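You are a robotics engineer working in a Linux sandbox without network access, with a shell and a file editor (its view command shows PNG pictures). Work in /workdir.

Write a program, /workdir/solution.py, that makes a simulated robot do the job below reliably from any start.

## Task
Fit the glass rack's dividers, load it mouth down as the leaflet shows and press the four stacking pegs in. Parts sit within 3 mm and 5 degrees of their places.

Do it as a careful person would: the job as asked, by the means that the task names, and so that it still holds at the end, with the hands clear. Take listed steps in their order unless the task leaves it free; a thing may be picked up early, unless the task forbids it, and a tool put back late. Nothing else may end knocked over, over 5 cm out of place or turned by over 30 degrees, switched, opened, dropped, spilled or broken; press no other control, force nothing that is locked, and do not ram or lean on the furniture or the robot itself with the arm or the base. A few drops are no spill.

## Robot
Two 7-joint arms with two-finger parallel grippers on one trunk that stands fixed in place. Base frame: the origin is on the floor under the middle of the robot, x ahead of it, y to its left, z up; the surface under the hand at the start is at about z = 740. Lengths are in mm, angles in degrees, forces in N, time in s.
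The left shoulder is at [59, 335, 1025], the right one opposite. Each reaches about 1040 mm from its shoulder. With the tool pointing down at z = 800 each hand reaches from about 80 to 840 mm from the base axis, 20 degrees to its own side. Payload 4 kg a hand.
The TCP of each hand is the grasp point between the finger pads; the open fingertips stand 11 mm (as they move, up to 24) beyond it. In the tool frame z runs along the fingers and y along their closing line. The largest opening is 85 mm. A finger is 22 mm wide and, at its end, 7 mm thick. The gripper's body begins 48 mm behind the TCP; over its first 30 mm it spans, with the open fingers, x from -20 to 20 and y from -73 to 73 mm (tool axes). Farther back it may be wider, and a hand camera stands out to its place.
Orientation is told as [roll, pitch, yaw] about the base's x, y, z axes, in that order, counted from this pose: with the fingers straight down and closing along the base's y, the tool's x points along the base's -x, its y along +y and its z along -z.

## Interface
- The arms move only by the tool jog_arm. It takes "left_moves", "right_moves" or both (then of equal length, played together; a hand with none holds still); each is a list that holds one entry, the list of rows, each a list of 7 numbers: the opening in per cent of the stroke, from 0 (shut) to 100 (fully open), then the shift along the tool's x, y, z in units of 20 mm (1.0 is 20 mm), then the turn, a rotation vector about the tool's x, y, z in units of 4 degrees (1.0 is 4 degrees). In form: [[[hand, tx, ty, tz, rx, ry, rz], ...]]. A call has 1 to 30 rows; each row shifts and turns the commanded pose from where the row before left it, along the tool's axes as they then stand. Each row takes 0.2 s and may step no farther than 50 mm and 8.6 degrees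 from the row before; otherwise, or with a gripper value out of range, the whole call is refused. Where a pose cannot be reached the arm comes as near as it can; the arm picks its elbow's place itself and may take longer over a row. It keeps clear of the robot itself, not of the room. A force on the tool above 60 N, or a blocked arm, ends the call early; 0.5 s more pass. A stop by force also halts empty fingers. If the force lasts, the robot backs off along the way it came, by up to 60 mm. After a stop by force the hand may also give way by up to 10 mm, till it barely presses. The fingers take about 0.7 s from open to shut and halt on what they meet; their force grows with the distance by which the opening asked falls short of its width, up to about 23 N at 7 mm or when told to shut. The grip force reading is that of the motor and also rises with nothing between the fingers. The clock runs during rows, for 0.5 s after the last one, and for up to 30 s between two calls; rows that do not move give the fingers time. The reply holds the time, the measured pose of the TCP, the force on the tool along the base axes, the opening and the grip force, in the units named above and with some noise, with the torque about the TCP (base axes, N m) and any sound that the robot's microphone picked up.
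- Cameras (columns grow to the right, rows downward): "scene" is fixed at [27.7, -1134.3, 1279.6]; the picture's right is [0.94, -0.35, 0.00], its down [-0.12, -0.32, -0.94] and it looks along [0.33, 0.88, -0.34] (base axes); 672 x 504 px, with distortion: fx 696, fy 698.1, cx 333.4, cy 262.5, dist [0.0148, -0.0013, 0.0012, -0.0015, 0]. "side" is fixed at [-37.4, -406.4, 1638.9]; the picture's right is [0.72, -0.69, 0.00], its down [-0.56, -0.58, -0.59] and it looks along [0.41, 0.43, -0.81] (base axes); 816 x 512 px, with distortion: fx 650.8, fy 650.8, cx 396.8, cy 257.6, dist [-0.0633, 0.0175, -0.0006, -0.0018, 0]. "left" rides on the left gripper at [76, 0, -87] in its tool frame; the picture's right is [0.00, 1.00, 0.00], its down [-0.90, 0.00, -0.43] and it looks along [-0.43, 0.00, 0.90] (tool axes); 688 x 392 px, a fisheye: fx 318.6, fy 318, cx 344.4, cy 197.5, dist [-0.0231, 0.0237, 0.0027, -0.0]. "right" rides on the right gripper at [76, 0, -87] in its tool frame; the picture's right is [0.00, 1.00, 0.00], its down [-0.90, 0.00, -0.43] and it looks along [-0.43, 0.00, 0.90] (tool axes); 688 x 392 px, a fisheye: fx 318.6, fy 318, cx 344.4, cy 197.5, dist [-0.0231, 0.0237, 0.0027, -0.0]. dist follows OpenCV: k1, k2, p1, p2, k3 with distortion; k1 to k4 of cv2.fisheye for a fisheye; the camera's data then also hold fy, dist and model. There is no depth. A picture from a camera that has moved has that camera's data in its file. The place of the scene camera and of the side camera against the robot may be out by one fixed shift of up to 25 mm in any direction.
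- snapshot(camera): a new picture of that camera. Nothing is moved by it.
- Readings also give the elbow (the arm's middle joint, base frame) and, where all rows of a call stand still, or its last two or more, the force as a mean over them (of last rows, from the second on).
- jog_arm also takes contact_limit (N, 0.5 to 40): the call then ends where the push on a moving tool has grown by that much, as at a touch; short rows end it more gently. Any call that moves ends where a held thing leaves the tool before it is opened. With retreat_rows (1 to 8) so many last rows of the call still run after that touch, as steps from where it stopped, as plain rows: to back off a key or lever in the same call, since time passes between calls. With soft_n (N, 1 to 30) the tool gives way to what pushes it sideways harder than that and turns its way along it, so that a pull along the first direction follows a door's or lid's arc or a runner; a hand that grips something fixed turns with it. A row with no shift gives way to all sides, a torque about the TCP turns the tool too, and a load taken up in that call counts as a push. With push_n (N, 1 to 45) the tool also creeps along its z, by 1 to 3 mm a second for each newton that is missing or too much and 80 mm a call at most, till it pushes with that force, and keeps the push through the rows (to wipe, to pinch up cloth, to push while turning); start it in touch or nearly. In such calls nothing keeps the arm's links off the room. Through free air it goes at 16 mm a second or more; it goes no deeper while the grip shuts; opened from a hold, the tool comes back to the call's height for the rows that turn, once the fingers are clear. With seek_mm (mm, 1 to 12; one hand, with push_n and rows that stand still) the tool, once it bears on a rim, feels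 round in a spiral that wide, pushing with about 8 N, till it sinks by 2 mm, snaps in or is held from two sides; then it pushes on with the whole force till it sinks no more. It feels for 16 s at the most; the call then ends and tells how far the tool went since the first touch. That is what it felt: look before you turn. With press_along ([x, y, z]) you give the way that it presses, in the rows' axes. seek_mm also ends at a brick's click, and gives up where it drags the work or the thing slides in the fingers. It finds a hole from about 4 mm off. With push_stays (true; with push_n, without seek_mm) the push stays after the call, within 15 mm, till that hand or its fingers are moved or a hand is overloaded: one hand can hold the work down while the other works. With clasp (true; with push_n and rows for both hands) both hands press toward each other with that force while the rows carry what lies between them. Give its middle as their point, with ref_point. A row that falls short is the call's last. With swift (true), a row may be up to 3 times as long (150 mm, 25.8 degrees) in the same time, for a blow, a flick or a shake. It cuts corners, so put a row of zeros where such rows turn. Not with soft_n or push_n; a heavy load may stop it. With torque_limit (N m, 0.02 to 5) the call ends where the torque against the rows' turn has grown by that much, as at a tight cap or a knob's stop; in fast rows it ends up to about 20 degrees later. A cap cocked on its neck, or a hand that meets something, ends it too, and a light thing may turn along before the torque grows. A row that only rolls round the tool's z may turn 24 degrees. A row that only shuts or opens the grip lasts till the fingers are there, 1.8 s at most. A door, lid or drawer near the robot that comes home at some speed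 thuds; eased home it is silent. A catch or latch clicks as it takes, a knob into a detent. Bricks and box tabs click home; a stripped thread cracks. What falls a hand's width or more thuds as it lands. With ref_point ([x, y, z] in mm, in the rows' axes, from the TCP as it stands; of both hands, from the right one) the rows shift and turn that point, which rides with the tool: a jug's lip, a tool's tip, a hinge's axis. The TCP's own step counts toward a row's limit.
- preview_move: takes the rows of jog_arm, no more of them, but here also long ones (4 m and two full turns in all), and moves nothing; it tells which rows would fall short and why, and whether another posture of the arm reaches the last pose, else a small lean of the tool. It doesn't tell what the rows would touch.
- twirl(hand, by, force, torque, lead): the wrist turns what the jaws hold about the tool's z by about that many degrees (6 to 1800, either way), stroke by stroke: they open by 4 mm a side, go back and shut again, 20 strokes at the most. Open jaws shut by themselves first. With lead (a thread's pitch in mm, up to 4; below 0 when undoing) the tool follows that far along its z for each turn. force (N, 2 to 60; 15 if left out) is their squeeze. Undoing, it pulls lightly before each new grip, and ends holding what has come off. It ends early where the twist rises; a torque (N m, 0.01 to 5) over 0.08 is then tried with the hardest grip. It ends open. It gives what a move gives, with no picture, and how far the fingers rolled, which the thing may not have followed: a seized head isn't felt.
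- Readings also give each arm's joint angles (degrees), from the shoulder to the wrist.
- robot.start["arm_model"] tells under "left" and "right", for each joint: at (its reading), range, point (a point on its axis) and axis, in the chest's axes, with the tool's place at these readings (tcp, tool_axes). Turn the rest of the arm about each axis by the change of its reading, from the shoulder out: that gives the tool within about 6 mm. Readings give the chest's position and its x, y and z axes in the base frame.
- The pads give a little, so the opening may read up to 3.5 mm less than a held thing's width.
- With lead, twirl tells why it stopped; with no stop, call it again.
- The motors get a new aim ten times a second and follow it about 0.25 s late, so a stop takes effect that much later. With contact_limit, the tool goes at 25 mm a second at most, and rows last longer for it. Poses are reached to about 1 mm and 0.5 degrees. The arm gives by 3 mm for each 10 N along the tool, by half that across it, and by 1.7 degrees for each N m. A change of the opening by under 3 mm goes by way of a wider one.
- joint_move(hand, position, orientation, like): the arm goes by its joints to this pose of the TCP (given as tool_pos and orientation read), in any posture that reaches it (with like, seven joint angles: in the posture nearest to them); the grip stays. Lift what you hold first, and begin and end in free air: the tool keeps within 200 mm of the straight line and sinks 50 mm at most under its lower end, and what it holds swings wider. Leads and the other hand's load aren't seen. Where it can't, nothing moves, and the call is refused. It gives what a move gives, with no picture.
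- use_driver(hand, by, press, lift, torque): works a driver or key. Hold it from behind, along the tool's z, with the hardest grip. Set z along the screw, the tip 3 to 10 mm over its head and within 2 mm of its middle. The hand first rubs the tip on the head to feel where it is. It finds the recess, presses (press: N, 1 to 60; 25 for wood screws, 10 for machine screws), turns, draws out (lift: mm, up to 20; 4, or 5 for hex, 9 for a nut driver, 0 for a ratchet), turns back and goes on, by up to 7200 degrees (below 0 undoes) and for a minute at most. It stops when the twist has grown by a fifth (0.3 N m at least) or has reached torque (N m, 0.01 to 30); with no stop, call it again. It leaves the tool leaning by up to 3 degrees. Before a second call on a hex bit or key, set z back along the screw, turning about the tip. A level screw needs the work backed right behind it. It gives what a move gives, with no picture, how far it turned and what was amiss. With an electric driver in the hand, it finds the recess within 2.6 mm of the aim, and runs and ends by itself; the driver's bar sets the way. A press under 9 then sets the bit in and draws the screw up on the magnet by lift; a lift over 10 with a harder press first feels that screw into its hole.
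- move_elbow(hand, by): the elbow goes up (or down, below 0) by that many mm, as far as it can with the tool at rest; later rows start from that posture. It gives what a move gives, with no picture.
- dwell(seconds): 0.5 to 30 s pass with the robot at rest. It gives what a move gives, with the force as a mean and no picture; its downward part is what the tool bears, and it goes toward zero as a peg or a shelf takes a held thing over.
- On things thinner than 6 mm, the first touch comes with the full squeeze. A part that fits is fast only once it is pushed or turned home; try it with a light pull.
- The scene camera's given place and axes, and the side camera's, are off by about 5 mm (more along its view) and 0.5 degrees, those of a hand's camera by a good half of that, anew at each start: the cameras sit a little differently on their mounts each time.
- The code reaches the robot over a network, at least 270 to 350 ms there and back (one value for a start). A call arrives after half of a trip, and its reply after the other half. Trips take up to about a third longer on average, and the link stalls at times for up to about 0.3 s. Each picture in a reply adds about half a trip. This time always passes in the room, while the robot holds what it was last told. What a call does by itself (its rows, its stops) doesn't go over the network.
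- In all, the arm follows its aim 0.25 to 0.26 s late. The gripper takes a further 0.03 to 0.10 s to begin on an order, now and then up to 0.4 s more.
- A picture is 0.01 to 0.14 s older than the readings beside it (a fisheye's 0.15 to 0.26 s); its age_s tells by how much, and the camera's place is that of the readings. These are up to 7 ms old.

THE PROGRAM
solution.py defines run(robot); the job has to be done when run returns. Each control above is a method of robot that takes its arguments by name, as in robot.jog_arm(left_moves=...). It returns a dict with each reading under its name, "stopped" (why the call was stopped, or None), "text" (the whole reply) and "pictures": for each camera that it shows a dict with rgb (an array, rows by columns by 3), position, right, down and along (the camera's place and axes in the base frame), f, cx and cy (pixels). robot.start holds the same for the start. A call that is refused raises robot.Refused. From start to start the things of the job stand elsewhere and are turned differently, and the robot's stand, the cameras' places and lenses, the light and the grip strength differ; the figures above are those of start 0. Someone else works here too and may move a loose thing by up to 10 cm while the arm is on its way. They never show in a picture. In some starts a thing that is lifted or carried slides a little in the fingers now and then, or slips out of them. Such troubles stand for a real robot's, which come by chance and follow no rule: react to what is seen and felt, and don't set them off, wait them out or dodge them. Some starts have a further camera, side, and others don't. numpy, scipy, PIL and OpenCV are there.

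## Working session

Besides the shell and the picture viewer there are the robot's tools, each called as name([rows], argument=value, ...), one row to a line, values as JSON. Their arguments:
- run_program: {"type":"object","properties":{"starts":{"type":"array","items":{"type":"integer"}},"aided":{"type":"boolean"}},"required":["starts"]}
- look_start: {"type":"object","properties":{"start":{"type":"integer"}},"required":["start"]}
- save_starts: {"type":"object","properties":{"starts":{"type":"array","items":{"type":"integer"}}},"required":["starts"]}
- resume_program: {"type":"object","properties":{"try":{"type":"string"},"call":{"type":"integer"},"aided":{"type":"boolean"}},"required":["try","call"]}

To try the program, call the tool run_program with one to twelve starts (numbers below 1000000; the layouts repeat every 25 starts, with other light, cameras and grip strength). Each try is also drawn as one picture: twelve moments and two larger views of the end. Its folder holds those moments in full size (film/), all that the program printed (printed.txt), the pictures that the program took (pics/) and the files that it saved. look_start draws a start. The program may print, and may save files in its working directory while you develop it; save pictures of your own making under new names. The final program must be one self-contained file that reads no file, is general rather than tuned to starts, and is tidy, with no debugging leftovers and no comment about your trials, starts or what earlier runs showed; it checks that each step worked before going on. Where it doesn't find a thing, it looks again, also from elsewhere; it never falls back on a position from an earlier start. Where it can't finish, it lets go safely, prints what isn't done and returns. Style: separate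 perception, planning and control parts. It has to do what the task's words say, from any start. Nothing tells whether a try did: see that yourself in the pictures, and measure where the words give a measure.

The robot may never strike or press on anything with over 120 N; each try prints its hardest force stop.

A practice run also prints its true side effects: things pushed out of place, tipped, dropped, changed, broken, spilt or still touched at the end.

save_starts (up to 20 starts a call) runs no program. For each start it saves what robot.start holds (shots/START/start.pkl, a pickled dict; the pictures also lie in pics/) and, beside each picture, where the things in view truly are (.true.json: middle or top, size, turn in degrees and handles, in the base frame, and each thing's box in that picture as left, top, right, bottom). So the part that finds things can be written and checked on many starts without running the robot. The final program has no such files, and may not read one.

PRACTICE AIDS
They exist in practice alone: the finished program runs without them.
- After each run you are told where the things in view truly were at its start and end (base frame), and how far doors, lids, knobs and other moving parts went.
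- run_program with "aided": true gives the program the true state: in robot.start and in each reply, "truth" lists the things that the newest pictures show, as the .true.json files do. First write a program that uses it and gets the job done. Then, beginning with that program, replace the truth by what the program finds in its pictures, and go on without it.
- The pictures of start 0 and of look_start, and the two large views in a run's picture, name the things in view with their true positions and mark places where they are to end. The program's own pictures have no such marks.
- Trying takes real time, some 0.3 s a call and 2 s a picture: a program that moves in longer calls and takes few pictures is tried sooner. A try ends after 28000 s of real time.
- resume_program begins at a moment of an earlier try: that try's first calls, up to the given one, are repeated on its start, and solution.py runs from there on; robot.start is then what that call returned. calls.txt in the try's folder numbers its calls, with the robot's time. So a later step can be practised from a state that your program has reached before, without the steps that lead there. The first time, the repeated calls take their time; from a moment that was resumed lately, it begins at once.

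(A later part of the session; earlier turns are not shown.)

```bash
cd /workdir; cat src/20_rack.py src/30_parts.py
```

```text
# ---- The rack

def rack_edges():
    """Points on the edges of the rack's top, their tangents and the way off the top face."""
    rows = []
    for quarter in range(4):
        Q = turn(EZ, 90 * quarter)
        side = []
        for s in np.arange(-90.0, 90.1, 4.0):
            if quarter == 2 and abs(s) < TAG_HALF + 3:
                continue
            if abs(abs(s) - GUIDE) > 8:
                side.append(([RACK_INNER, s, RACK_WALL], EY, -EX, 0))
            side.append(([RACK_OUTER, s, RACK_WALL], EY, EX, 1))
        for s in np.arange(-7.5, 7.6, 2.5):
            side.append(([RACK_HALF, POST + s, RACK_TOP], EY, EX, 2))
            side.append(([POST + s, RACK_HALF, RACK_TOP], EX, EY, 2))
        for a in np.radians(np.arange(0, 360, 20)):
            out = np.array([np.cos(a), np.sin(a), 0])
            side.append(([POST, POST, RACK_TOP] + POST_HOLE * out, np.cross(EZ, out), -out, 3))
        rows += [(Q @ p, Q @ t, Q @ o, k) for p, t, o, k in side]
    return tuple(np.array(column) for column in zip(*rows))


RACK_POINTS, RACK_TANGENTS, RACK_OFF_TOP, RACK_EDGE_KIND = rack_edges()


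def redness(rgb):
    r, g, b = np.moveaxis(rgb.astype(np.float32), -1, 0)
    return np.clip((r - np.maximum(g, b) - 1.5 * np.maximum(g - b, 0)) / (r + 20), 0, 1)


def search_rack(views):
    """The rack's rough pose, from where its rim and post holes fit a plan of the pictures best."""
    step, span = 2.0, 480.0
    middle = np.array([560.0, 0.0, TABLE + RACK_WALL])
    u, v = np.meshgrid(np.arange(-span, span, step), np.arange(-span, span, step))
    plans = []
    for view in views:
        pixels = view.project(middle + np.stack([u, v, 0 * u], -1))
        plans.append((view, view.sample(np.log(cv2.GaussianBlur(view.grey, (0, 0), 0.8) + 12), pixels),
                      view.sample(view.clear, pixels)))
    rim, post = round((RACK_INNER + RACK_OUTER) / 2 / step), round(POST / step)
    best = (-np.inf, None)
    for yaw in np.arange(-45.0, 45.0, 2.0):
        warp = cv2.getRotationMatrix2D((span / step, span / step), yaw, 1.0)
        walls, holes = [np.zeros_like(u, np.float32) for _ in range(2)], np.zeros_like(u, np.float32)
        for view, grey, clear in plans:
            grey, clear = (cv2.warpAffine(a, warp, a.shape[::-1]) for a in (grey, clear))
            clear = cv2.erode(clear, np.ones((7, 7), np.uint8))
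            eye = (view.pose.p - middle) @ turn(EZ, yaw)
            for axis, ahead in ((1, eye[0] > u), (0, eye[1] > v)):
                face = np.where(ahead, np.roll(grey, -3, axis), np.roll(grey, 3, axis))
                walls[axis] += np.tanh((grey - face) / 0.2) * clear
            ring = np.minimum.reduce([np.roll(grey, k, axis) for k in (-4, 4) for axis in (0, 1)])
            holes += np.clip((ring - grey) / 0.4, 0, 1) * clear
        score = sum(np.roll(cv2.blur(walls[axis], (1, 90) if axis else (90, 1)), k, axis)
                    for axis in (0, 1) for k in (-rim, rim))
        holes = cv2.dilate(holes, np.ones((3, 3), np.uint8))
        score += 0.5 * sum(np.roll(holes, (j, k), (0, 1)) for j in (-post, post) for k in (-post, post))
        score[np.hypot(u, v) > span - 180] = -np.inf
        at = np.unravel_index(score.argmax(), score.shape)
        if score[at] > best[0]:
            x, y, _ = middle + turn(EZ, yaw) @ [u[at], v[at], 0]
            best = (score[at], level_pose(x, y, TABLE, yaw))
    return best[1]


def face_tag(views, rack):
    """The rack's pose turned so that the red tag is on its -x wall; None if no tag is seen."""
    along = np.arange(-TAG_HALF + 8, TAG_HALF - 7, 4.0)
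    tag = np.array([[-RACK_OUTER + d, s, RACK_TOP] for s in along for d in (1.0, 3.0)])
    poses = [rack @ level_pose(0, 0, 0, 90 * quarter) for quarter in range(4)]
    red = [max(float(np.mean(redness(view.sample(view.rgb, view.project(pose.apply(tag))))
                             * view.sees(pose.apply(tag)))) for view in views) for pose in poses]
    second, first = sorted(red)[-2:]
    return poses[int(np.argmax(red))] if first > max(0.06, 2 * second) else None


def rack_matches(view, rack, reach, seen=True):
    """The model's edge points found in this view: indices, pixels, normals; and how many were sought."""
    points, off = rack.apply(RACK_POINTS), RACK_OFF_TOP @ rack.R.T
    pixels, normals = view.normals(points, RACK_TANGENTS @ rack.R.T, off)
    facing = np.sum(unit(view.pose.p - points) * off, axis=1)
    darker = (facing > 0.08) | (RACK_EDGE_KIND == 3)
    offset, found = view.edge_offsets(view.grey, pixels, normals, reach, np.where(darker, -1, 0), 7.0)
    sought = seen & view.sees(points) & (darker | (facing < -0.01))
    index = np.flatnonzero(found & sought)
    return index, (pixels + offset[:, None] * normals)[index], normals[index], int(sought.sum())


def rack_errors(view, rack, match):
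    index, pixels, normals, _ = match
    return np.sum((view.project(rack.apply(RACK_POINTS[index])) - pixels) * normals, axis=1)


def fit_rack(views, rack, obstacles=(), reaches=(4, 2.5, 2)):
    """Refines the rack's pose. Gives it and the share of its sought edges that lie where it says."""
    seen = [view.sees(rack.apply(RACK_POINTS), obstacles) for view in views]
    state = np.array([*rack.p[:2], rack.yaw])
    for reach in reaches:
        pose = level_pose(*state[:2], rack.p[2], state[2])
        matches = [rack_matches(view, pose, reach, s) for view, s in zip(views, seen)]
        if sum(len(m[0]) for m in matches) < 30:
            return rack, 0.0

        def errors(s):
            moved = level_pose(s[0], s[1], rack.p[2], s[2])
            return np.concatenate([rack_errors(v, moved, m) for v, m in zip(views, matches)])

        state = least_squares(errors, state, loss="cauchy", f_scale=reach / 5).x
    share = np.sum(np.abs(errors(state)) < 0.9) / sum(m[3] for m in matches)
    return level_pose(*state[:2], rack.p[2], state[2]), float(share)


def rack_shift(view, rack, span=12.0):
    """The shift and turn of the rack that lay its model best on this one view's edges."""
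    smooth = np.log(cv2.GaussianBlur(view.grey, (0, 0), 1.3) + 12)
    slope = np.dstack([cv2.Sobel(smooth, cv2.CV_32F, *axis, scale=0.125) * view.clear for axis in ((1, 0), (0, 1))])
    off = RACK_OFF_TOP @ rack.R.T
    points = rack.apply(RACK_POINTS)
    _, normals = view.normals(points, RACK_TANGENTS @ rack.R.T, off)
    darker = (np.sum(unit(view.pose.p - points) * off, axis=1) > 0.08) | (RACK_EDGE_KIND == 3)
    best = np.zeros(4)
    for step, reach in ((1.5, (span, span, 9, 1.5)), (0.75, (1.5, 1.5, 3, 0.75))):
        ranges = [np.arange(-r, r + 0.01, step * k) for r, k in zip(reach, (1, 1, 2, 1))]
        trials = best + np.array(list(itertools.product(*ranges)))
        swing = np.cross(EZ, points - rack.p) * np.pi / 180
        moved = points + trials[:, None, :3] + trials[:, None, 3:] * swing
        across = np.tanh(np.sum(view.sample(slope, view.project(moved)) * normals, axis=2) / 0.04)
        best = trials[np.where(darker, -across, 0.5 * np.abs(across)).sum(axis=1).argmax()]
    return best


def fit_mount(views, rack):
    """Finds how the camera truly sits on its hand, from views of the rack taken from several sides.

    Gives the mount, the rack's pose and the share of edges that fit in the worst view.
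    """
    start = np.array([0, 0, 0, 0, 0, 0, *rack.p[:2], TABLE, rack.yaw, 0.0])
    spread = np.array([4, 4, 4, 0.5, 0.5, 0.5, 1e3, 1e3, 0.6, 1e3, 0.5])

    def place(s):
        for view in views:
            view.set_mount(np.append(s[:6], np.zeros(3)))
        return level_pose(*s[6:10])

    rack = place(start)
    seen = [level_pose(*(rack.p + shift[:3]), rack.yaw + shift[3]) for shift in (rack_shift(v, rack) for v in views)]
    matches = [rack_matches(view, pose, 3) for view, pose in zip(views, seen)]
    state = start
    for reach in (3, 2.5, 2, 2):
        def each(s):
            pose = place(s)
            return [rack_errors(v, pose, m) + s[10] for v, m in zip(views, matches)]

        state = least_squares(lambda s: np.concatenate(each(s) + [(s - start) / spread]),
                              state, loss="soft_l1", f_scale=0.4).x
        pose = place(state)
        matches = [rack_matches(view, pose, reach) for view in views]
    share = min(np.sum(np.abs(e) < 0.9) / max(m[3], 1) for e, m in zip(each(state), matches))
    return state[:6], place(state), float(share)


# ---- Dividers, glasses and pegs

def round_edges(kind, bases, axes, eye, count):
    """The edges of a round part in many poses, as seen from the eye.

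    Gives points, tangents, the way out, whether each lies on the outline and whether it can be seen.
    """
    outline = np.array(OUTLINE[kind])
    axes = np.broadcast_to(axes, bases.shape)[:, None]
    to_eye = eye - bases[:, None]
    eye_h = np.sum(to_eye * axes, axis=2, keepdims=True)
    eye_r = np.maximum(np.linalg.norm(to_eye - eye_h * axes, axis=2, keepdims=True), 1e-6)
    front = (to_eye - eye_h * axes) / eye_r
    side = np.cross(axes, front)
    faces = [(0.0, -1.0)] + [unit([dh, -dr]) for dh, dr in np.diff(outline, axis=0)] + [(0.0, 1.0)]
    pieces = []

    def add(h, r, cos, sin, tangent, out, on_outline, seen):
        shape = np.broadcast_shapes(np.shape(h), cos.shape, eye_h.shape)[:2]
        share = (PIN - h) / np.maximum(eye_h - h, 1e-6)
        crossing = np.hypot(r * cos + share * (eye_r - r * cos), r * sin * (1 - share))
        behind_head = (kind == "peg") & (h < PIN) & (eye_h > PIN) & (crossing < outline[:, 1].max() + 0.7)
        vectors = bases[:, None] + h * axes + r * (cos * front + sin * side), tangent, out
        pieces.append([np.broadcast_to(v, (*shape, 3)) for v in vectors]
                      + [np.broadcast_to(flag, (*shape, 1))[..., 0] for flag in (on_outline, seen & ~behind_head)])

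    for k, (h, r) in enumerate(outline):
        if r < outline[:, 1].max() and k + 1 < len(outline) and outline[k + 1, 0] == h:
            continue
        cos, sin = circle(max(12, round(count * r / 25))).T[:2, None, :, None]
        below, above = (n[0] * (eye_r * cos - r) + n[1] * (eye_h - h) > 0 for n in faces[k:k + 2])
        normal = np.add(faces[k], faces[k + 1])
        add(h, r, cos, sin, cos * side - sin * front, normal[0] * (cos * front + sin * side) + normal[1] * axes,
            below ^ above, below | above if k == len(outline) - 1 and kind in GLASSES else below ^ above)
    for (h0, r0), (h1, r1) in zip(outline, outline[1:]):
        if h1 - h0 > 8:
            slope = (r1 - r0) / (h1 - h0)
            h = np.linspace(h0 + 2, h1 - 2, max(3, round(count * (h1 - h0) / 160)))[None, :, None]
            graze = (r0 + slope * (eye_h - h0)) / eye_r
            cos = np.clip(graze, -1, 1)
            for sin in (np.sqrt(1 - cos * cos), -np.sqrt(1 - cos * cos)):
                out = cos * front + sin * side
                add(h, r0 + slope * (h - h0), cos, sin, axes + slope * out, out, True, np.abs(graze) < 0.97)
    return [np.concatenate(column, axis=1) for column in zip(*pieces)]


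def divider_edges(kind, pose, eye):
    """Like round_edges, for one divider. The corners on its slotted side are chamfered."""
    half = np.array([DIVIDER_HALF, DIVIDER_THICK / 2, DIVIDER_HEIGHT / 2])
    eye = pose.local(eye) - half * EZ
    runs = (np.linspace(-88, 88, 36), np.array([-0.4, 0.0, 0.4] * 3), np.linspace(-22, 22, 12))
    rows = []
    for along, run in enumerate(runs):
        for signs in itertools.product((-1, 1), repeat=2):
            normals = np.delete(np.eye(3), along, axis=0) * np.array(signs)[:, None]
            out = normals.sum(axis=0)
            first, second = normals @ (eye - out * half) > 0
            shown = first != second and (along != 1 or out[2] > 0)
            corner = out * half
            if along == 1 and (out[2] > 0) == (kind == "blue"):
                corner -= DIVIDER_CHAMFER * normals[int(out @ (eye - corner) > 0) ^ int(first)]
            rows += [(corner + s * np.eye(3)[along] + half * EZ, np.eye(3)[along], out, shown) for s in run]
    points, tangents, out, shown = (np.array(column) for column in zip(*rows))
    return pose.apply(points), tangents @ pose.R.T, out @ pose.R.T, shown, shown


def part_edges(part, eye):
    if part.kind in DIVIDERS:
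        return divider_edges(part.kind, part.pose, eye)
    return [a[0] for a in round_edges(part.kind, part.pose.p[None], part.axis, eye, 90 if part.kind == "peg" else 56)]


def part_matches(view, part, reach, obstacles):
    """A part's edge points found in a view: points, pixels, normals; and how many were sought."""
    points, tangents, out, on_outline, seen = part_edges(part, view.pose.p)
    sought = seen & (on_outline | (part.kind == "clear"))
    sought[sought] = view.sees(points[sought], obstacles)
    points = points[sought]
    pixels, normals = view.normals(points, tangents[sought], out[sought])
    if part.kind == "clear":
        offset, found = view.edge_offsets(view.grey, pixels, normals, reach, 0, 2.0)
        doubled = np.column_stack([normals[:, 0] ** 2 - normals[:, 1] ** 2, 2 * normals[:, 0] * normals[:, 1]])
        found &= np.sum(view.sample(view.grain, pixels + offset[:, None] * normals) * doubled, axis=1) > 0.15
    else:
        sure, amount = view.tint(part.kind)
        image, least = (sure, 0.15) if reach > 3 else (amount, 6.0)
        offset, found = view.edge_offsets(image, pixels, normals, reach, -1, least)
        found &= view.sample(sure, pixels + (offset[:, None] - 1.5) * normals) > 0.3
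    return points[found], (pixels + offset[:, None] * normals)[found], normals[found], len(points)


def fit_part(views, part, spread, frame=None, obstacles=(), reaches=(10, 6, 4, 2.5, 2)):
    """Lays a part's edges on those of the views. Its fit becomes the share of them that lie right.

    spread tells how far it may shift (mm) and turn (degrees) from its pose, along and about the frame's axes.
    """
    frame = frame or Pose(part.middle, np.eye(3))
    obstacles = [obstacle for obstacle in obstacles if obstacle.distance(part.middle) < 160]
    stiffness = np.diag(0.6 / np.square(np.maximum(spread, 1e-3)))
    inside, state = frame.inverse() @ part.pose, np.zeros(6)

    def placed():
        return frame @ Pose(state[:3], from_rotvec(state[3:])) @ inside

    for reach in reaches:
        pose = placed()
        matches = [part_matches(view, Part(part.kind, pose), reach, obstacles) for view in views]
        if sum(len(m[0]) for m in matches) < 8:
            return Part(part.kind, pose)
        for _ in range(4):
            moved, errors, slopes = placed() @ pose.inverse(), [], []
            for view, (points, pixels, normals, _) in zip(views, matches):
                points = moved.apply(points)
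                probes = view.project(points + np.vstack([np.zeros(3), 0.1 * frame.R.T])[:, None])
                across = np.sum((probes - pixels) * normals, axis=2)
                pull = (across[1:] - across[0]).T / 0.1
                errors.append(across[0])
                slopes.append(np.hstack([pull, np.radians(np.cross(frame.local(points) - state[:3], pull))]))
            errors, slopes = np.concatenate(errors), np.vstack(slopes)
            weighted = slopes.T / (1 + (errors / (reach / 3.5)) ** 2) / 3
            state = state - np.linalg.solve(weighted @ slopes + stiffness, weighted @ errors + stiffness @ state)
    return Part(part.kind, placed(), np.sum(np.abs(errors) < 1.0) / max(sum(m[3] for m in matches), 40))


def colour_share(views, kind, points):
    """For each row of points, the share of those in view that show the kind's colour (or a glint)."""
    shown = seen = 0
    for view in views:
        pixels = view.project(points)
        clear = view.sample(view.clear, pixels) > 0.99
        glint = view.sample(view.rgb, pixels).min(axis=-1) > 235 if kind == "brass" else 0
        shown = shown + np.sum(np.maximum(view.sample(view.tint(kind)[0], pixels), 0.5 * glint) * clear, axis=-1)
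        seen = seen + clear.sum(axis=-1)
    return shown / np.maximum(seen, points.shape[-2] / 2)


def core_points(kind, bases, axes):
    return bases[:, None] + np.linspace(0.35, 0.85, 4)[:, None] * height_of(kind) * axes[:, None]


def grain_along(view, points, tangents):
    """How well the view's edges run along the tangents at these points, from -1 to 1."""
    pixels = view.project(points)
    u, v = np.moveaxis(unit(view.project(points + tangents) - pixels), -1, 0)
    grain = view.sample(cv2.GaussianBlur(view.grain, (0, 0), 1.6), pixels)
    return grain[..., 0] * (v * v - u * u) - grain[..., 1] * 2 * u * v


def outline_scores(views, kind, bases, axes):
    """How well the edges of the views run along those of a round part, for each of many poses."""
    total, count = np.zeros(len(bases)), np.zeros(len(bases))
    for view in views:
        rows = np.flatnonzero(view.sees(bases + axes * height_of(kind) / 2))
        for chunk in np.array_split(rows, 1 + len(rows) // 4000) if len(rows) else ():
            points, tangents, _, _, seen = round_edges(kind, bases[chunk], axes[chunk], view.pose.p, 18)
            total[chunk] += np.sum(seen * grain_along(view, points, tangents), axis=1)
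            count[chunk] += seen.sum(axis=1)
    return total / (count + 25)


def round_guesses(views, kind, middles, axes, most):
    """The likeliest poses of a round part among all pairs of these middles and axes."""
    if kind != "clear":
        middles = middles[colour_share(views, kind, middles[:, None]) > 0.45]
    middles, axes = np.repeat(middles, len(axes), axis=0), np.tile(axes, (len(middles), 1))
    bases = middles - axes * height_of(kind) / 2
    if not len(bases):
        return []
    scores = outline_scores(views, kind, bases, axes)
    if kind != "clear":
        scores += 0.5 * (colour_share(views, kind, core_points(kind, bases, axes)) - 0.7)
    guesses = []
    while len(guesses) < most and scores.max() > 0.1:
        best = scores.argmax()
        guesses.append(Pose(bases[best], axes_around(axes[best])))
        scores[(np.linalg.norm(middles - middles[best], axis=1) < 15) & (axes @ axes[best] > 0)] = 0
    return guesses


def divider_guesses(views, kind):
    """Poses of dividers on edge that would explain the long patches of their colour."""
    guesses = []
    for view in views:
        mask = cv2.morphologyEx((view.tint(kind)[0] * view.clear > 0.5).astype(np.uint8), cv2.MORPH_CLOSE,
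                                np.ones((5, 5), np.uint8))
        for contour in cv2.findContours(mask, cv2.RETR_EXTERNAL, cv2.CHAIN_APPROX_NONE)[0]:
            if len(contour) < 100:
                continue
            spots = view.on_level(contour[:, 0], TABLE + TRAY + DIVIDER_HEIGHT)
            along = np.linalg.svd(spots - spots.mean(axis=0), full_matrices=False)[2][0]
            across = np.cross(EZ, along)
            across *= np.sign(across @ (spots.mean(axis=0) - view.pose.p))
            a, b = np.percentile(spots @ along, (0.5, 99.5))
            if 0.6 < (b - a) / (2 * DIVIDER_HALF) < 1.4:
                far = np.percentile(spots @ across, 80) - DIVIDER_THICK / 2
                for middle in {a + DIVIDER_HALF, b - DIVIDER_HALF}:
                    x, y, _ = middle * along + far * across
                    guesses.append(level_pose(x, y, TABLE + TRAY, heading(along)))
    return guesses


def level_grid(centre, reach, step, z, taken):
    """Points of a level grid, without those at which something else is known to be."""
    x, y = np.meshgrid(*(np.arange(c - r, c + r + 0.1, step) for c, r in zip(centre, np.broadcast_to(reach, 2))))
    points = np.column_stack([x.ravel(), y.ravel(), np.full(x.size, z)])
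    for obstacle in taken:
        points = points[obstacle.distance(points) > 5]
    return points


def distinct(parts):
    """Keeps the best fitting of all parts that claim the same room."""
    kept = []
    for part in sorted(parts, key=lambda p: -p.fit):
        if all(np.linalg.norm(part.middle - other.middle) > (14 if "peg" in (part.kind, other.kind) else 35)
               for other in kept):
            kept.append(part)
    return kept


def find_standing(views, kind, centre, reach, taken):
    """The parts of a kind that stand on the table or a tray within reach of the centre."""
    if kind in DIVIDERS:
        guesses, spread = divider_guesses(views, kind), (20, 20, 2, 1, 0.3, 5)
    else:
        middles = level_grid(centre, reach, 3.0 if kind == "peg" else 4.0, TABLE + TRAY * 0.7 + height_of(kind) / 2, taken)
        guesses, spread = round_guesses(views, kind, middles, EZ[None], 8), (10, 10, 2, 0, 0, 0)
    reaches = (5, 3, 2, 2) if kind == "clear" else (8, 5, 4, 2.5, 2)
    return distinct(fit_part(views, Part(kind, pose), spread, Pose(pose.p, pose.R), reaches=reaches) for pose in guesses)


def find_lying(views, kind, centre, reach, taken):
    """The round parts of a kind that lie on their side on the table or a tray."""
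    middles = level_grid(centre, reach, 3.0 if kind == "peg" else 5.0, TABLE + TRAY / 2 + radius_of(kind, height_of(kind) / 2), taken)
    guesses = round_guesses(views, kind, middles, circle(24), 6)
    return distinct(fit_part(views, Part(kind, pose), (10, 10, 3, 3, 3, 10), reaches=(8, 5, 4, 2.5, 2)) for pose in guesses)


def in_sight(views, part, obstacles):
    """Whether most of a part's outline would show in one of the views."""
    obstacles = [obstacle for obstacle in obstacles if obstacle.distance(part.middle) < 160]
    for view in views:
        points, _, _, on_outline, seen = part_edges(part, view.pose.p)
        points = points[on_outline & seen]
        if np.linalg.norm(part.middle - view.pose.p) < 480 and view.sees(points, obstacles).mean() > 0.6:
            return True
    return False


def refit(views, part, obstacles):
    """Fits a part at rest anew, near the pose that it was known to have."""
    if part.kind in DIVIDERS:
        spread, frame = (4, 4, 0.7, 0.7, 0.2, 2), Pose(part.middle, part.pose.R)
    else:
        spread, frame = (4, 4, 0.7, 0, 0, 0) if part.tilt < 3 else (4, 4, 0.4 * len(views) ** 1.5, 2, 2, 4), None
    fits = [fit_part(views, part, spread, frame, obstacles, (4, 2.5, 2))]
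    if fits[0].fit < SURE_FIT:
        fits.append(fit_part(views, part, spread, frame, obstacles, (10, 7, 4, 2.5, 2)))
    return max(fits, key=lambda p: p.fit)


def fit_held(views, kind, tool, in_hand, obstacles):
    """Finds how a part sits in the fingers; it can have slid along them and swung about their closing line."""
    pads = Pose(tool.apply([0, 0, 10]), tool.R)
    best = None
    for x, z, swing in ((0, 0, 0), (0, 7, 0), (6, 3, 0), (-6, 3, 0), (0, 3, 9), (0, 3, -9), (0, 14, 0),
                        (12, 3, 0), (-12, 3, 0), (0, 3, 18), (0, 3, -18)):
        guess = pads @ Pose(np.array([x, 0, z]), turn(EY, swing)) @ pads.inverse() @ tool @ in_hand
        reaches = (4, 3, 2.5, 2) if best is None else (10, 7, 4, 2.5, 2)
        part = fit_part(views, Part(kind, guess), (3, 0.3, 3, 0.4, 3, 0.4), pads, obstacles, reaches)
        if best is None or part.fit > best.fit + 0.06:
            best = part
        if best.fit > SURE_FIT:
            break
    return Part(kind, tool.inverse() @ best.pose, best.fit)
```

```bash
cd /workdir; cat src/40_scene.py src/60_arm.py
```

```text
# ---- What is known of the scene

@dataclass(eq=False)
class Place:
    """Where a part belongs and, once it is there, how it truly sits; both in the rack's frame."""
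    kind: str
    pose: Pose
    filled: Pose = None

    def error(self, part):
        """How far a part is off the place: sideways and upward in mm, and its turn in degrees."""
        shift = part.middle - Part(self.kind, self.pose).middle
        twist = wrap(part.pose.yaw - self.pose.yaw, 180) if self.kind in DIVIDERS else 0.0
        return np.hypot(*shift[:2]), shift[2], np.hypot(part.tilt, twist)

    def holds(self, part):
        aside, up, turned = self.error(part)
        return part.fit > FAINT_FIT and aside < 2.4 and up < (1.6 if self.kind == "peg" else 2.6) and turned < 3.5

    def stands_proud(self, part):
        aside, up, turned = self.error(part)
        return self.kind not in GLASSES and part.fit > FAINT_FIT and up > 1.0 and aside < 4 and turned < 12


def rack_places(plan):
    """All places in the order of the leaflet's steps."""
    places = [Place("blue", level_pose(x, 0, RACK_FLOOR, 90)) for x in (GUIDE, -GUIDE)]
    places += [Place("yellow", level_pose(0, y, RACK_FLOOR, 0)) for y in (GUIDE, -GUIDE)]
    places += [Place(kind, level_pose(*cell, RACK_FLOOR, 0)) for kind in GLASSES for cell in plan if plan[cell] == kind]
    return places + [Place("peg", level_pose(x, y, RACK_TOP - PIN, 0)) for x in (POST, -POST) for y in (POST, -POST)]


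class Scene:
    """The rack, the leaflet and the parts, kept up to date from the pictures."""

    def __init__(self):
        self.rack = None
        self.leaflet = None
        self.fittings = []
        self.places = []
        self.loose = []
        self.mirages = []
        self.stands = []

    def seated(self, but=None):
        return [Part(place.kind, self.rack @ place.filled) for place in self.places if place.filled and place is not but]

    def things(self, but=None):
        return [part for part in self.loose if part is not but] + self.seated(but)

    def obstacles(self, but=None):
        return (self.things(but) + (rack_blocks(self.rack) if self.rack else [])
                + ([self.leaflet] if self.leaflet else []))

    def missing(self, kind):
        return COUNT[kind] - sum(part.kind == kind for part in self.things())

    def over_rack(self, point, margin=0.0):
        return np.abs(self.rack.local(point)[:2]).max() < RACK_OUTER + margin

    def follow_rack(self, views, hiding=()):
        """Finds the rack where it was, or else wherever it has been moved to; tells whether it did."""
        for reaches in ((3, 2, 2), (9, 6, 4, 2.5, 2)):
            rack, share = fit_rack(views, self.rack, self.things() + list(hiding), reaches)
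            if share > RACK_FIT:
                self.rack = rack
                return True
        rack = search_rack(views)
        rack = face_tag(views, rack) or level_pose(*rack.p, self.rack.yaw + wrap(rack.yaw - self.rack.yaw, 90))
        carried = [Part(place.kind, rack @ place.filled) for place in self.places if place.filled]
        rack, share = fit_rack(views, rack, self.loose + carried + list(hiding), (9, 6, 4, 2.5, 2))
        if share > RACK_FIT:
            self.rack = rack
        return share > RACK_FIT

    def has_room(self, part):
        inner = part.middle + 0.6 * (part.surface() - part.middle)
        return (clearance(self.obstacles(), inner) > -1.0
                and all(kind != part.kind or np.linalg.norm(spot - part.middle) > 10 for kind, spot in self.mirages))

    def discover(self, views, kind, centre, reach):
        """Adds the parts of this kind that the views show near the centre and that are still missing."""
        if self.missing(kind) <= 0:
            return
        inside = Block.spanning(self.rack, (-POST, POST), (-POST, POST), (0, RACK_WALL))
        taken = self.obstacles() + [inside] * (kind == "clear")
        found = find_standing(views, kind, centre, reach, taken)
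        if kind == "peg" or (kind in GLASSES and np.max(reach) < 260
                             and sum(p.fit > SURE_FIT and self.has_room(p) for p in found) < self.missing(kind)):
            found += find_lying(views, kind, centre, reach, taken)
        for part in sorted(found, key=lambda p: -p.fit):
            if self.missing(kind) > 0 and self.has_room(part):
                part = refit(views, part, self.obstacles())
                if part.fit > GOOD_FIT:
                    self.loose.append(part)

    def recheck(self, views, centre, reach):
        """Looks whether the loose parts near the centre are still there, and where those that aren't have gone."""
        for part in list(self.loose):
            others = self.obstacles(but=part)
            if part.distance(centre) > reach or not in_sight(views, part, others):
                continue
            seen = refit(views, part, others)
            if seen.fit > GOOD_FIT:
                part.pose, part.fit = seen.pose, seen.fit
            else:
                self.loose.remove(part)
        for kind in ("green", "brass", "peg", "blue", "yellow", "clear"):
            self.discover(views, kind, centre, reach + 20)

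    def measure(self, views, place):
        """The part that sits at a place as the views show it, in the rack's frame."""
        guess = Part(place.kind, self.rack @ (place.filled or place.pose))
        spread = (1, 1, 1.5, 0.3, 0.7, 0.7) if place.kind in DIVIDERS else (4, 4, 1, 0.7, 0.7, 0)
        if place.kind == "peg":
            spread = (0.7, 0.7, 4, 1.5, 1.5, 0)
        others = self.obstacles(but=place)
        part = max((fit_part(views, guess, spread, Pose(guess.middle, guess.pose.R), others, reaches)
                    for reaches in ((3, 2.5, 2), (10, 6, 4, 2.5, 2))), key=lambda p: p.fit)
        return Part(part.kind, self.rack.inverse() @ part.pose, part.fit)


# ======================================================================================
# Control
# ======================================================================================

ARM_SPRING = 1.2  # N for each mm that a pressing hand stays behind its aim
PEG_PUSH = 20.0
ELBOW_OUT = [-40, 20, -60, 95, 20, 70, 140]
EASY_JOINTS = np.array([[-115, 5, -150, 0, -80, 0, -180], [110, 126, 35, 145, 120, 117, 180]])


class Setback(Exception):
    """A step did not work out; the job takes stock and tries again."""


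class Arm:
    """One arm: moves its hand along straight lines, works its fingers and takes its pictures."""

    def __init__(self, robot, side, readings):
        self.robot, self.side, self.readings = robot, side, readings
        self.mount = np.zeros(9)
        self.aim = self.pose
        self.asked = self.opening
        self.other = None

    def read(self, name):
        return self.readings[f"{self.side}_{name}"]

    @property
    def pose(self):
        angles = Rotation.from_euler("xyz", self.read("orientation"), degrees=True)
        return Pose(self.read("tool_pos") + self.mount[6:], angles.as_matrix() @ TOOL_DOWN)

    @property
    def opening(self):
        return float(self.read("grip_width"))

    @property
    def force(self):
        return np.array(self.read("ft_force"), float)

    @property
    def pressing(self):
        return np.linalg.norm(self.force) > 3

    @property
    def stopped(self):
        return self.readings.get("stopped") or ""

    @property
    def heard(self):
        return str(self.readings.get("heard") or "")

    @property
    def twisted(self):
        """Whether the arm has got into a posture from which its joints soon come to their ends."""
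        joints = np.array(self.read("joint angles"))
        return bool(np.any((joints < EASY_JOINTS[0]) | (joints > EASY_JOINTS[1])))

    def set_mount(self, mount):
        self.aim = self.aim.shifted(mount[6:] - self.mount[6:])
        self.mount = mount

    def _rows(self, poses):
        hand = float(np.clip(100 * self.asked / STROKE, 0, 100))
        return [[hand, *(a.local(b.p) / 20).tolist(), *(to_rotvec(a.R.T @ b.R) / 4).tolist()]
                for a, b in zip([self.aim, *poses], poses)]

    def _note(self, reply):
        self.readings.clear()
        self.readings.update(reply)

    def _jog(self, poses, **options):
        self._note(self.robot.jog_arm(**{f"{self.side}_moves": [self._rows(poses)]}, **options))
        self.aim = poses[-1]
        shift, rotation = self.pose.p - self.aim.p, to_rotvec(self.aim.R.T @ self.pose.R)
        astray = np.linalg.norm(shift) > 6 or np.linalg.norm(rotation) > 1.5
        if self.stopped or "push_n" in options or (astray and not self.pressing):
            self.aim = self.pose
        elif not self.pressing:
            self.aim = Pose(self.aim.p + 0.4 * shift, self.aim.R @ from_rotvec(0.4 * rotation))

    def can_pass(self, waypoints):
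        """Asks the robot whether the arm would reach all along this way."""
        poses = path_through(self.side, [self.aim, *waypoints], 400.0, 75.0)
        poses = [b for a, b in zip([None, *poses], poses) if a is not b]
        try:
            reply = self.robot.preview_move(**{f"{self.side}_moves": [self._rows(poses[:30])]})
        except self.robot.Refused:
            return True
        return "fall short" not in reply["text"]

    def move(self, *waypoints, step=40.0, **options):
        """Goes through the waypoints; tells whether the hand got there without a stop."""
        kept = [self.aim]
        for pose in waypoints[:-1]:
            if np.linalg.norm(pose.p - kept[-1].p) > 2 or np.linalg.norm(to_rotvec(pose.R.T @ kept[-1].R)) > 1:
                kept.append(pose)
        poses = path_through(self.side, kept + [waypoints[-1]], step)
        poses += poses[-1:] * (1 if len(poses) < 6 or options else 3)
        for first in range(0, len(poses), 30):
            self._jog(poses[first:first + 30], **options)
            goal = poses[first:first + 30][-1]
            if (self.stopped or np.linalg.norm(self.pose.p - goal.p) > 6
                    or np.linalg.norm(to_rotvec(goal.R.T @ self.pose.R)) > 3):
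                return False
        return True

    def untwist(self, point):
        """Goes by the joints to a point, with the tool pointing down and the elbow up and out."""
        with suppress(self.robot.Refused):
            self._note(self.robot.joint_move(hand=self.side, position=(point - self.mount[6:]).tolist(),
                                             orientation=[0, 0, 0], like=ELBOW_OUT))
            self.aim = self.pose

    def nudge(self, goal, **options):
        """Moves by the difference between the goal and the hand's measured pose."""
        pose = self.pose
        return self.move(Pose(self.aim.p + goal.p - pose.p, goal.R @ pose.R.T @ self.aim.R), **options)

    def settle(self, goal, within=0.5, tries=3):
        """Trims the hand's pose by small moves until it is within so many mm of the goal, sideways."""
        for _ in range(tries):
            shift, rotation = goal.p - self.pose.p, to_rotvec(self.pose.R.T @ goal.R)
            if np.linalg.norm(shift[:2]) < within and abs(shift[2]) < 1.5 and np.linalg.norm(rotation) < 0.5:
                break
            if not self.nudge(goal):
                break

    def feel_to(self, goal, limit, slack):
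        """Goes slowly to the goal or to a touch; gives the mm still to go. A touch over slack mm early is tried again."""
        way = unit(goal.p - self.pose.p)
        left = (goal.p - self.pose.p) @ way
        for _ in range(4):
            self.nudge(goal, step=5.0, contact_limit=limit)
            before, left = left, (goal.p - self.pose.p) @ way
            if left < slack or before - left < 1.5 or "left the tool" in self.stopped:
                break
        return float(left)

    def press(self, force, most):
        """Presses straight down until the force is reached or the hand has sunk by most mm, then eases off."""
        start, sounds = self.pose.p[2], ""
        for _ in range(3):
            missing, left = force - self.force[2], most - (start - self.pose.p[2])
            if missing < 3 or left < 0.5:
                break
            self.move(raised(self.aim, -missing / ARM_SPRING - min(left, 8)), step=5.0, contact_limit=float(missing))
            sounds += self.heard
            if self.stopped:
                break
        self.ease()
        return sounds

    def ease(self):
        """Takes the push off whatever the hand presses on."""
        if self.pressing:
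            self.move(self.pose, step=10.0)

    def seek(self, direction, force, width):
        """Presses along a direction and feels round for a hole."""
        self._jog([self.aim] * 3, push_n=force, seek_mm=width, press_along=(direction @ self.aim.R).tolist())

    def grip(self, opening):
        self.asked = opening
        self._jog([self.aim] * 2)

    def block(self, tool=None):
        """Boxes round the hand and its camera, for the other hand to keep clear of."""
        tool = tool or self.pose
        return [Block.spanning(tool, (-60, 85), (-85, 85), (-380, 35)),
                Block.spanning(tool, (0, 120), (-45, 45), (-140, -65))]

    def view(self, picture):
        solids = [arm.pose.apply(part) for arm in (self, self.other) for part in finger_parts(arm.opening)]
        ball = np.vstack([np.eye(3), -np.eye(3), unit(box_corners(*[(-1, 1)] * 3))]) * 1.15
        solids += [self.other.pose.apply(b[:3] + b[3] * ball) for b in body_balls()]
        return View(picture, solids, self.mount)

    def look(self):
        return self.view(self.robot.snapshot(camera=self.side)["pictures"][self.side])
```

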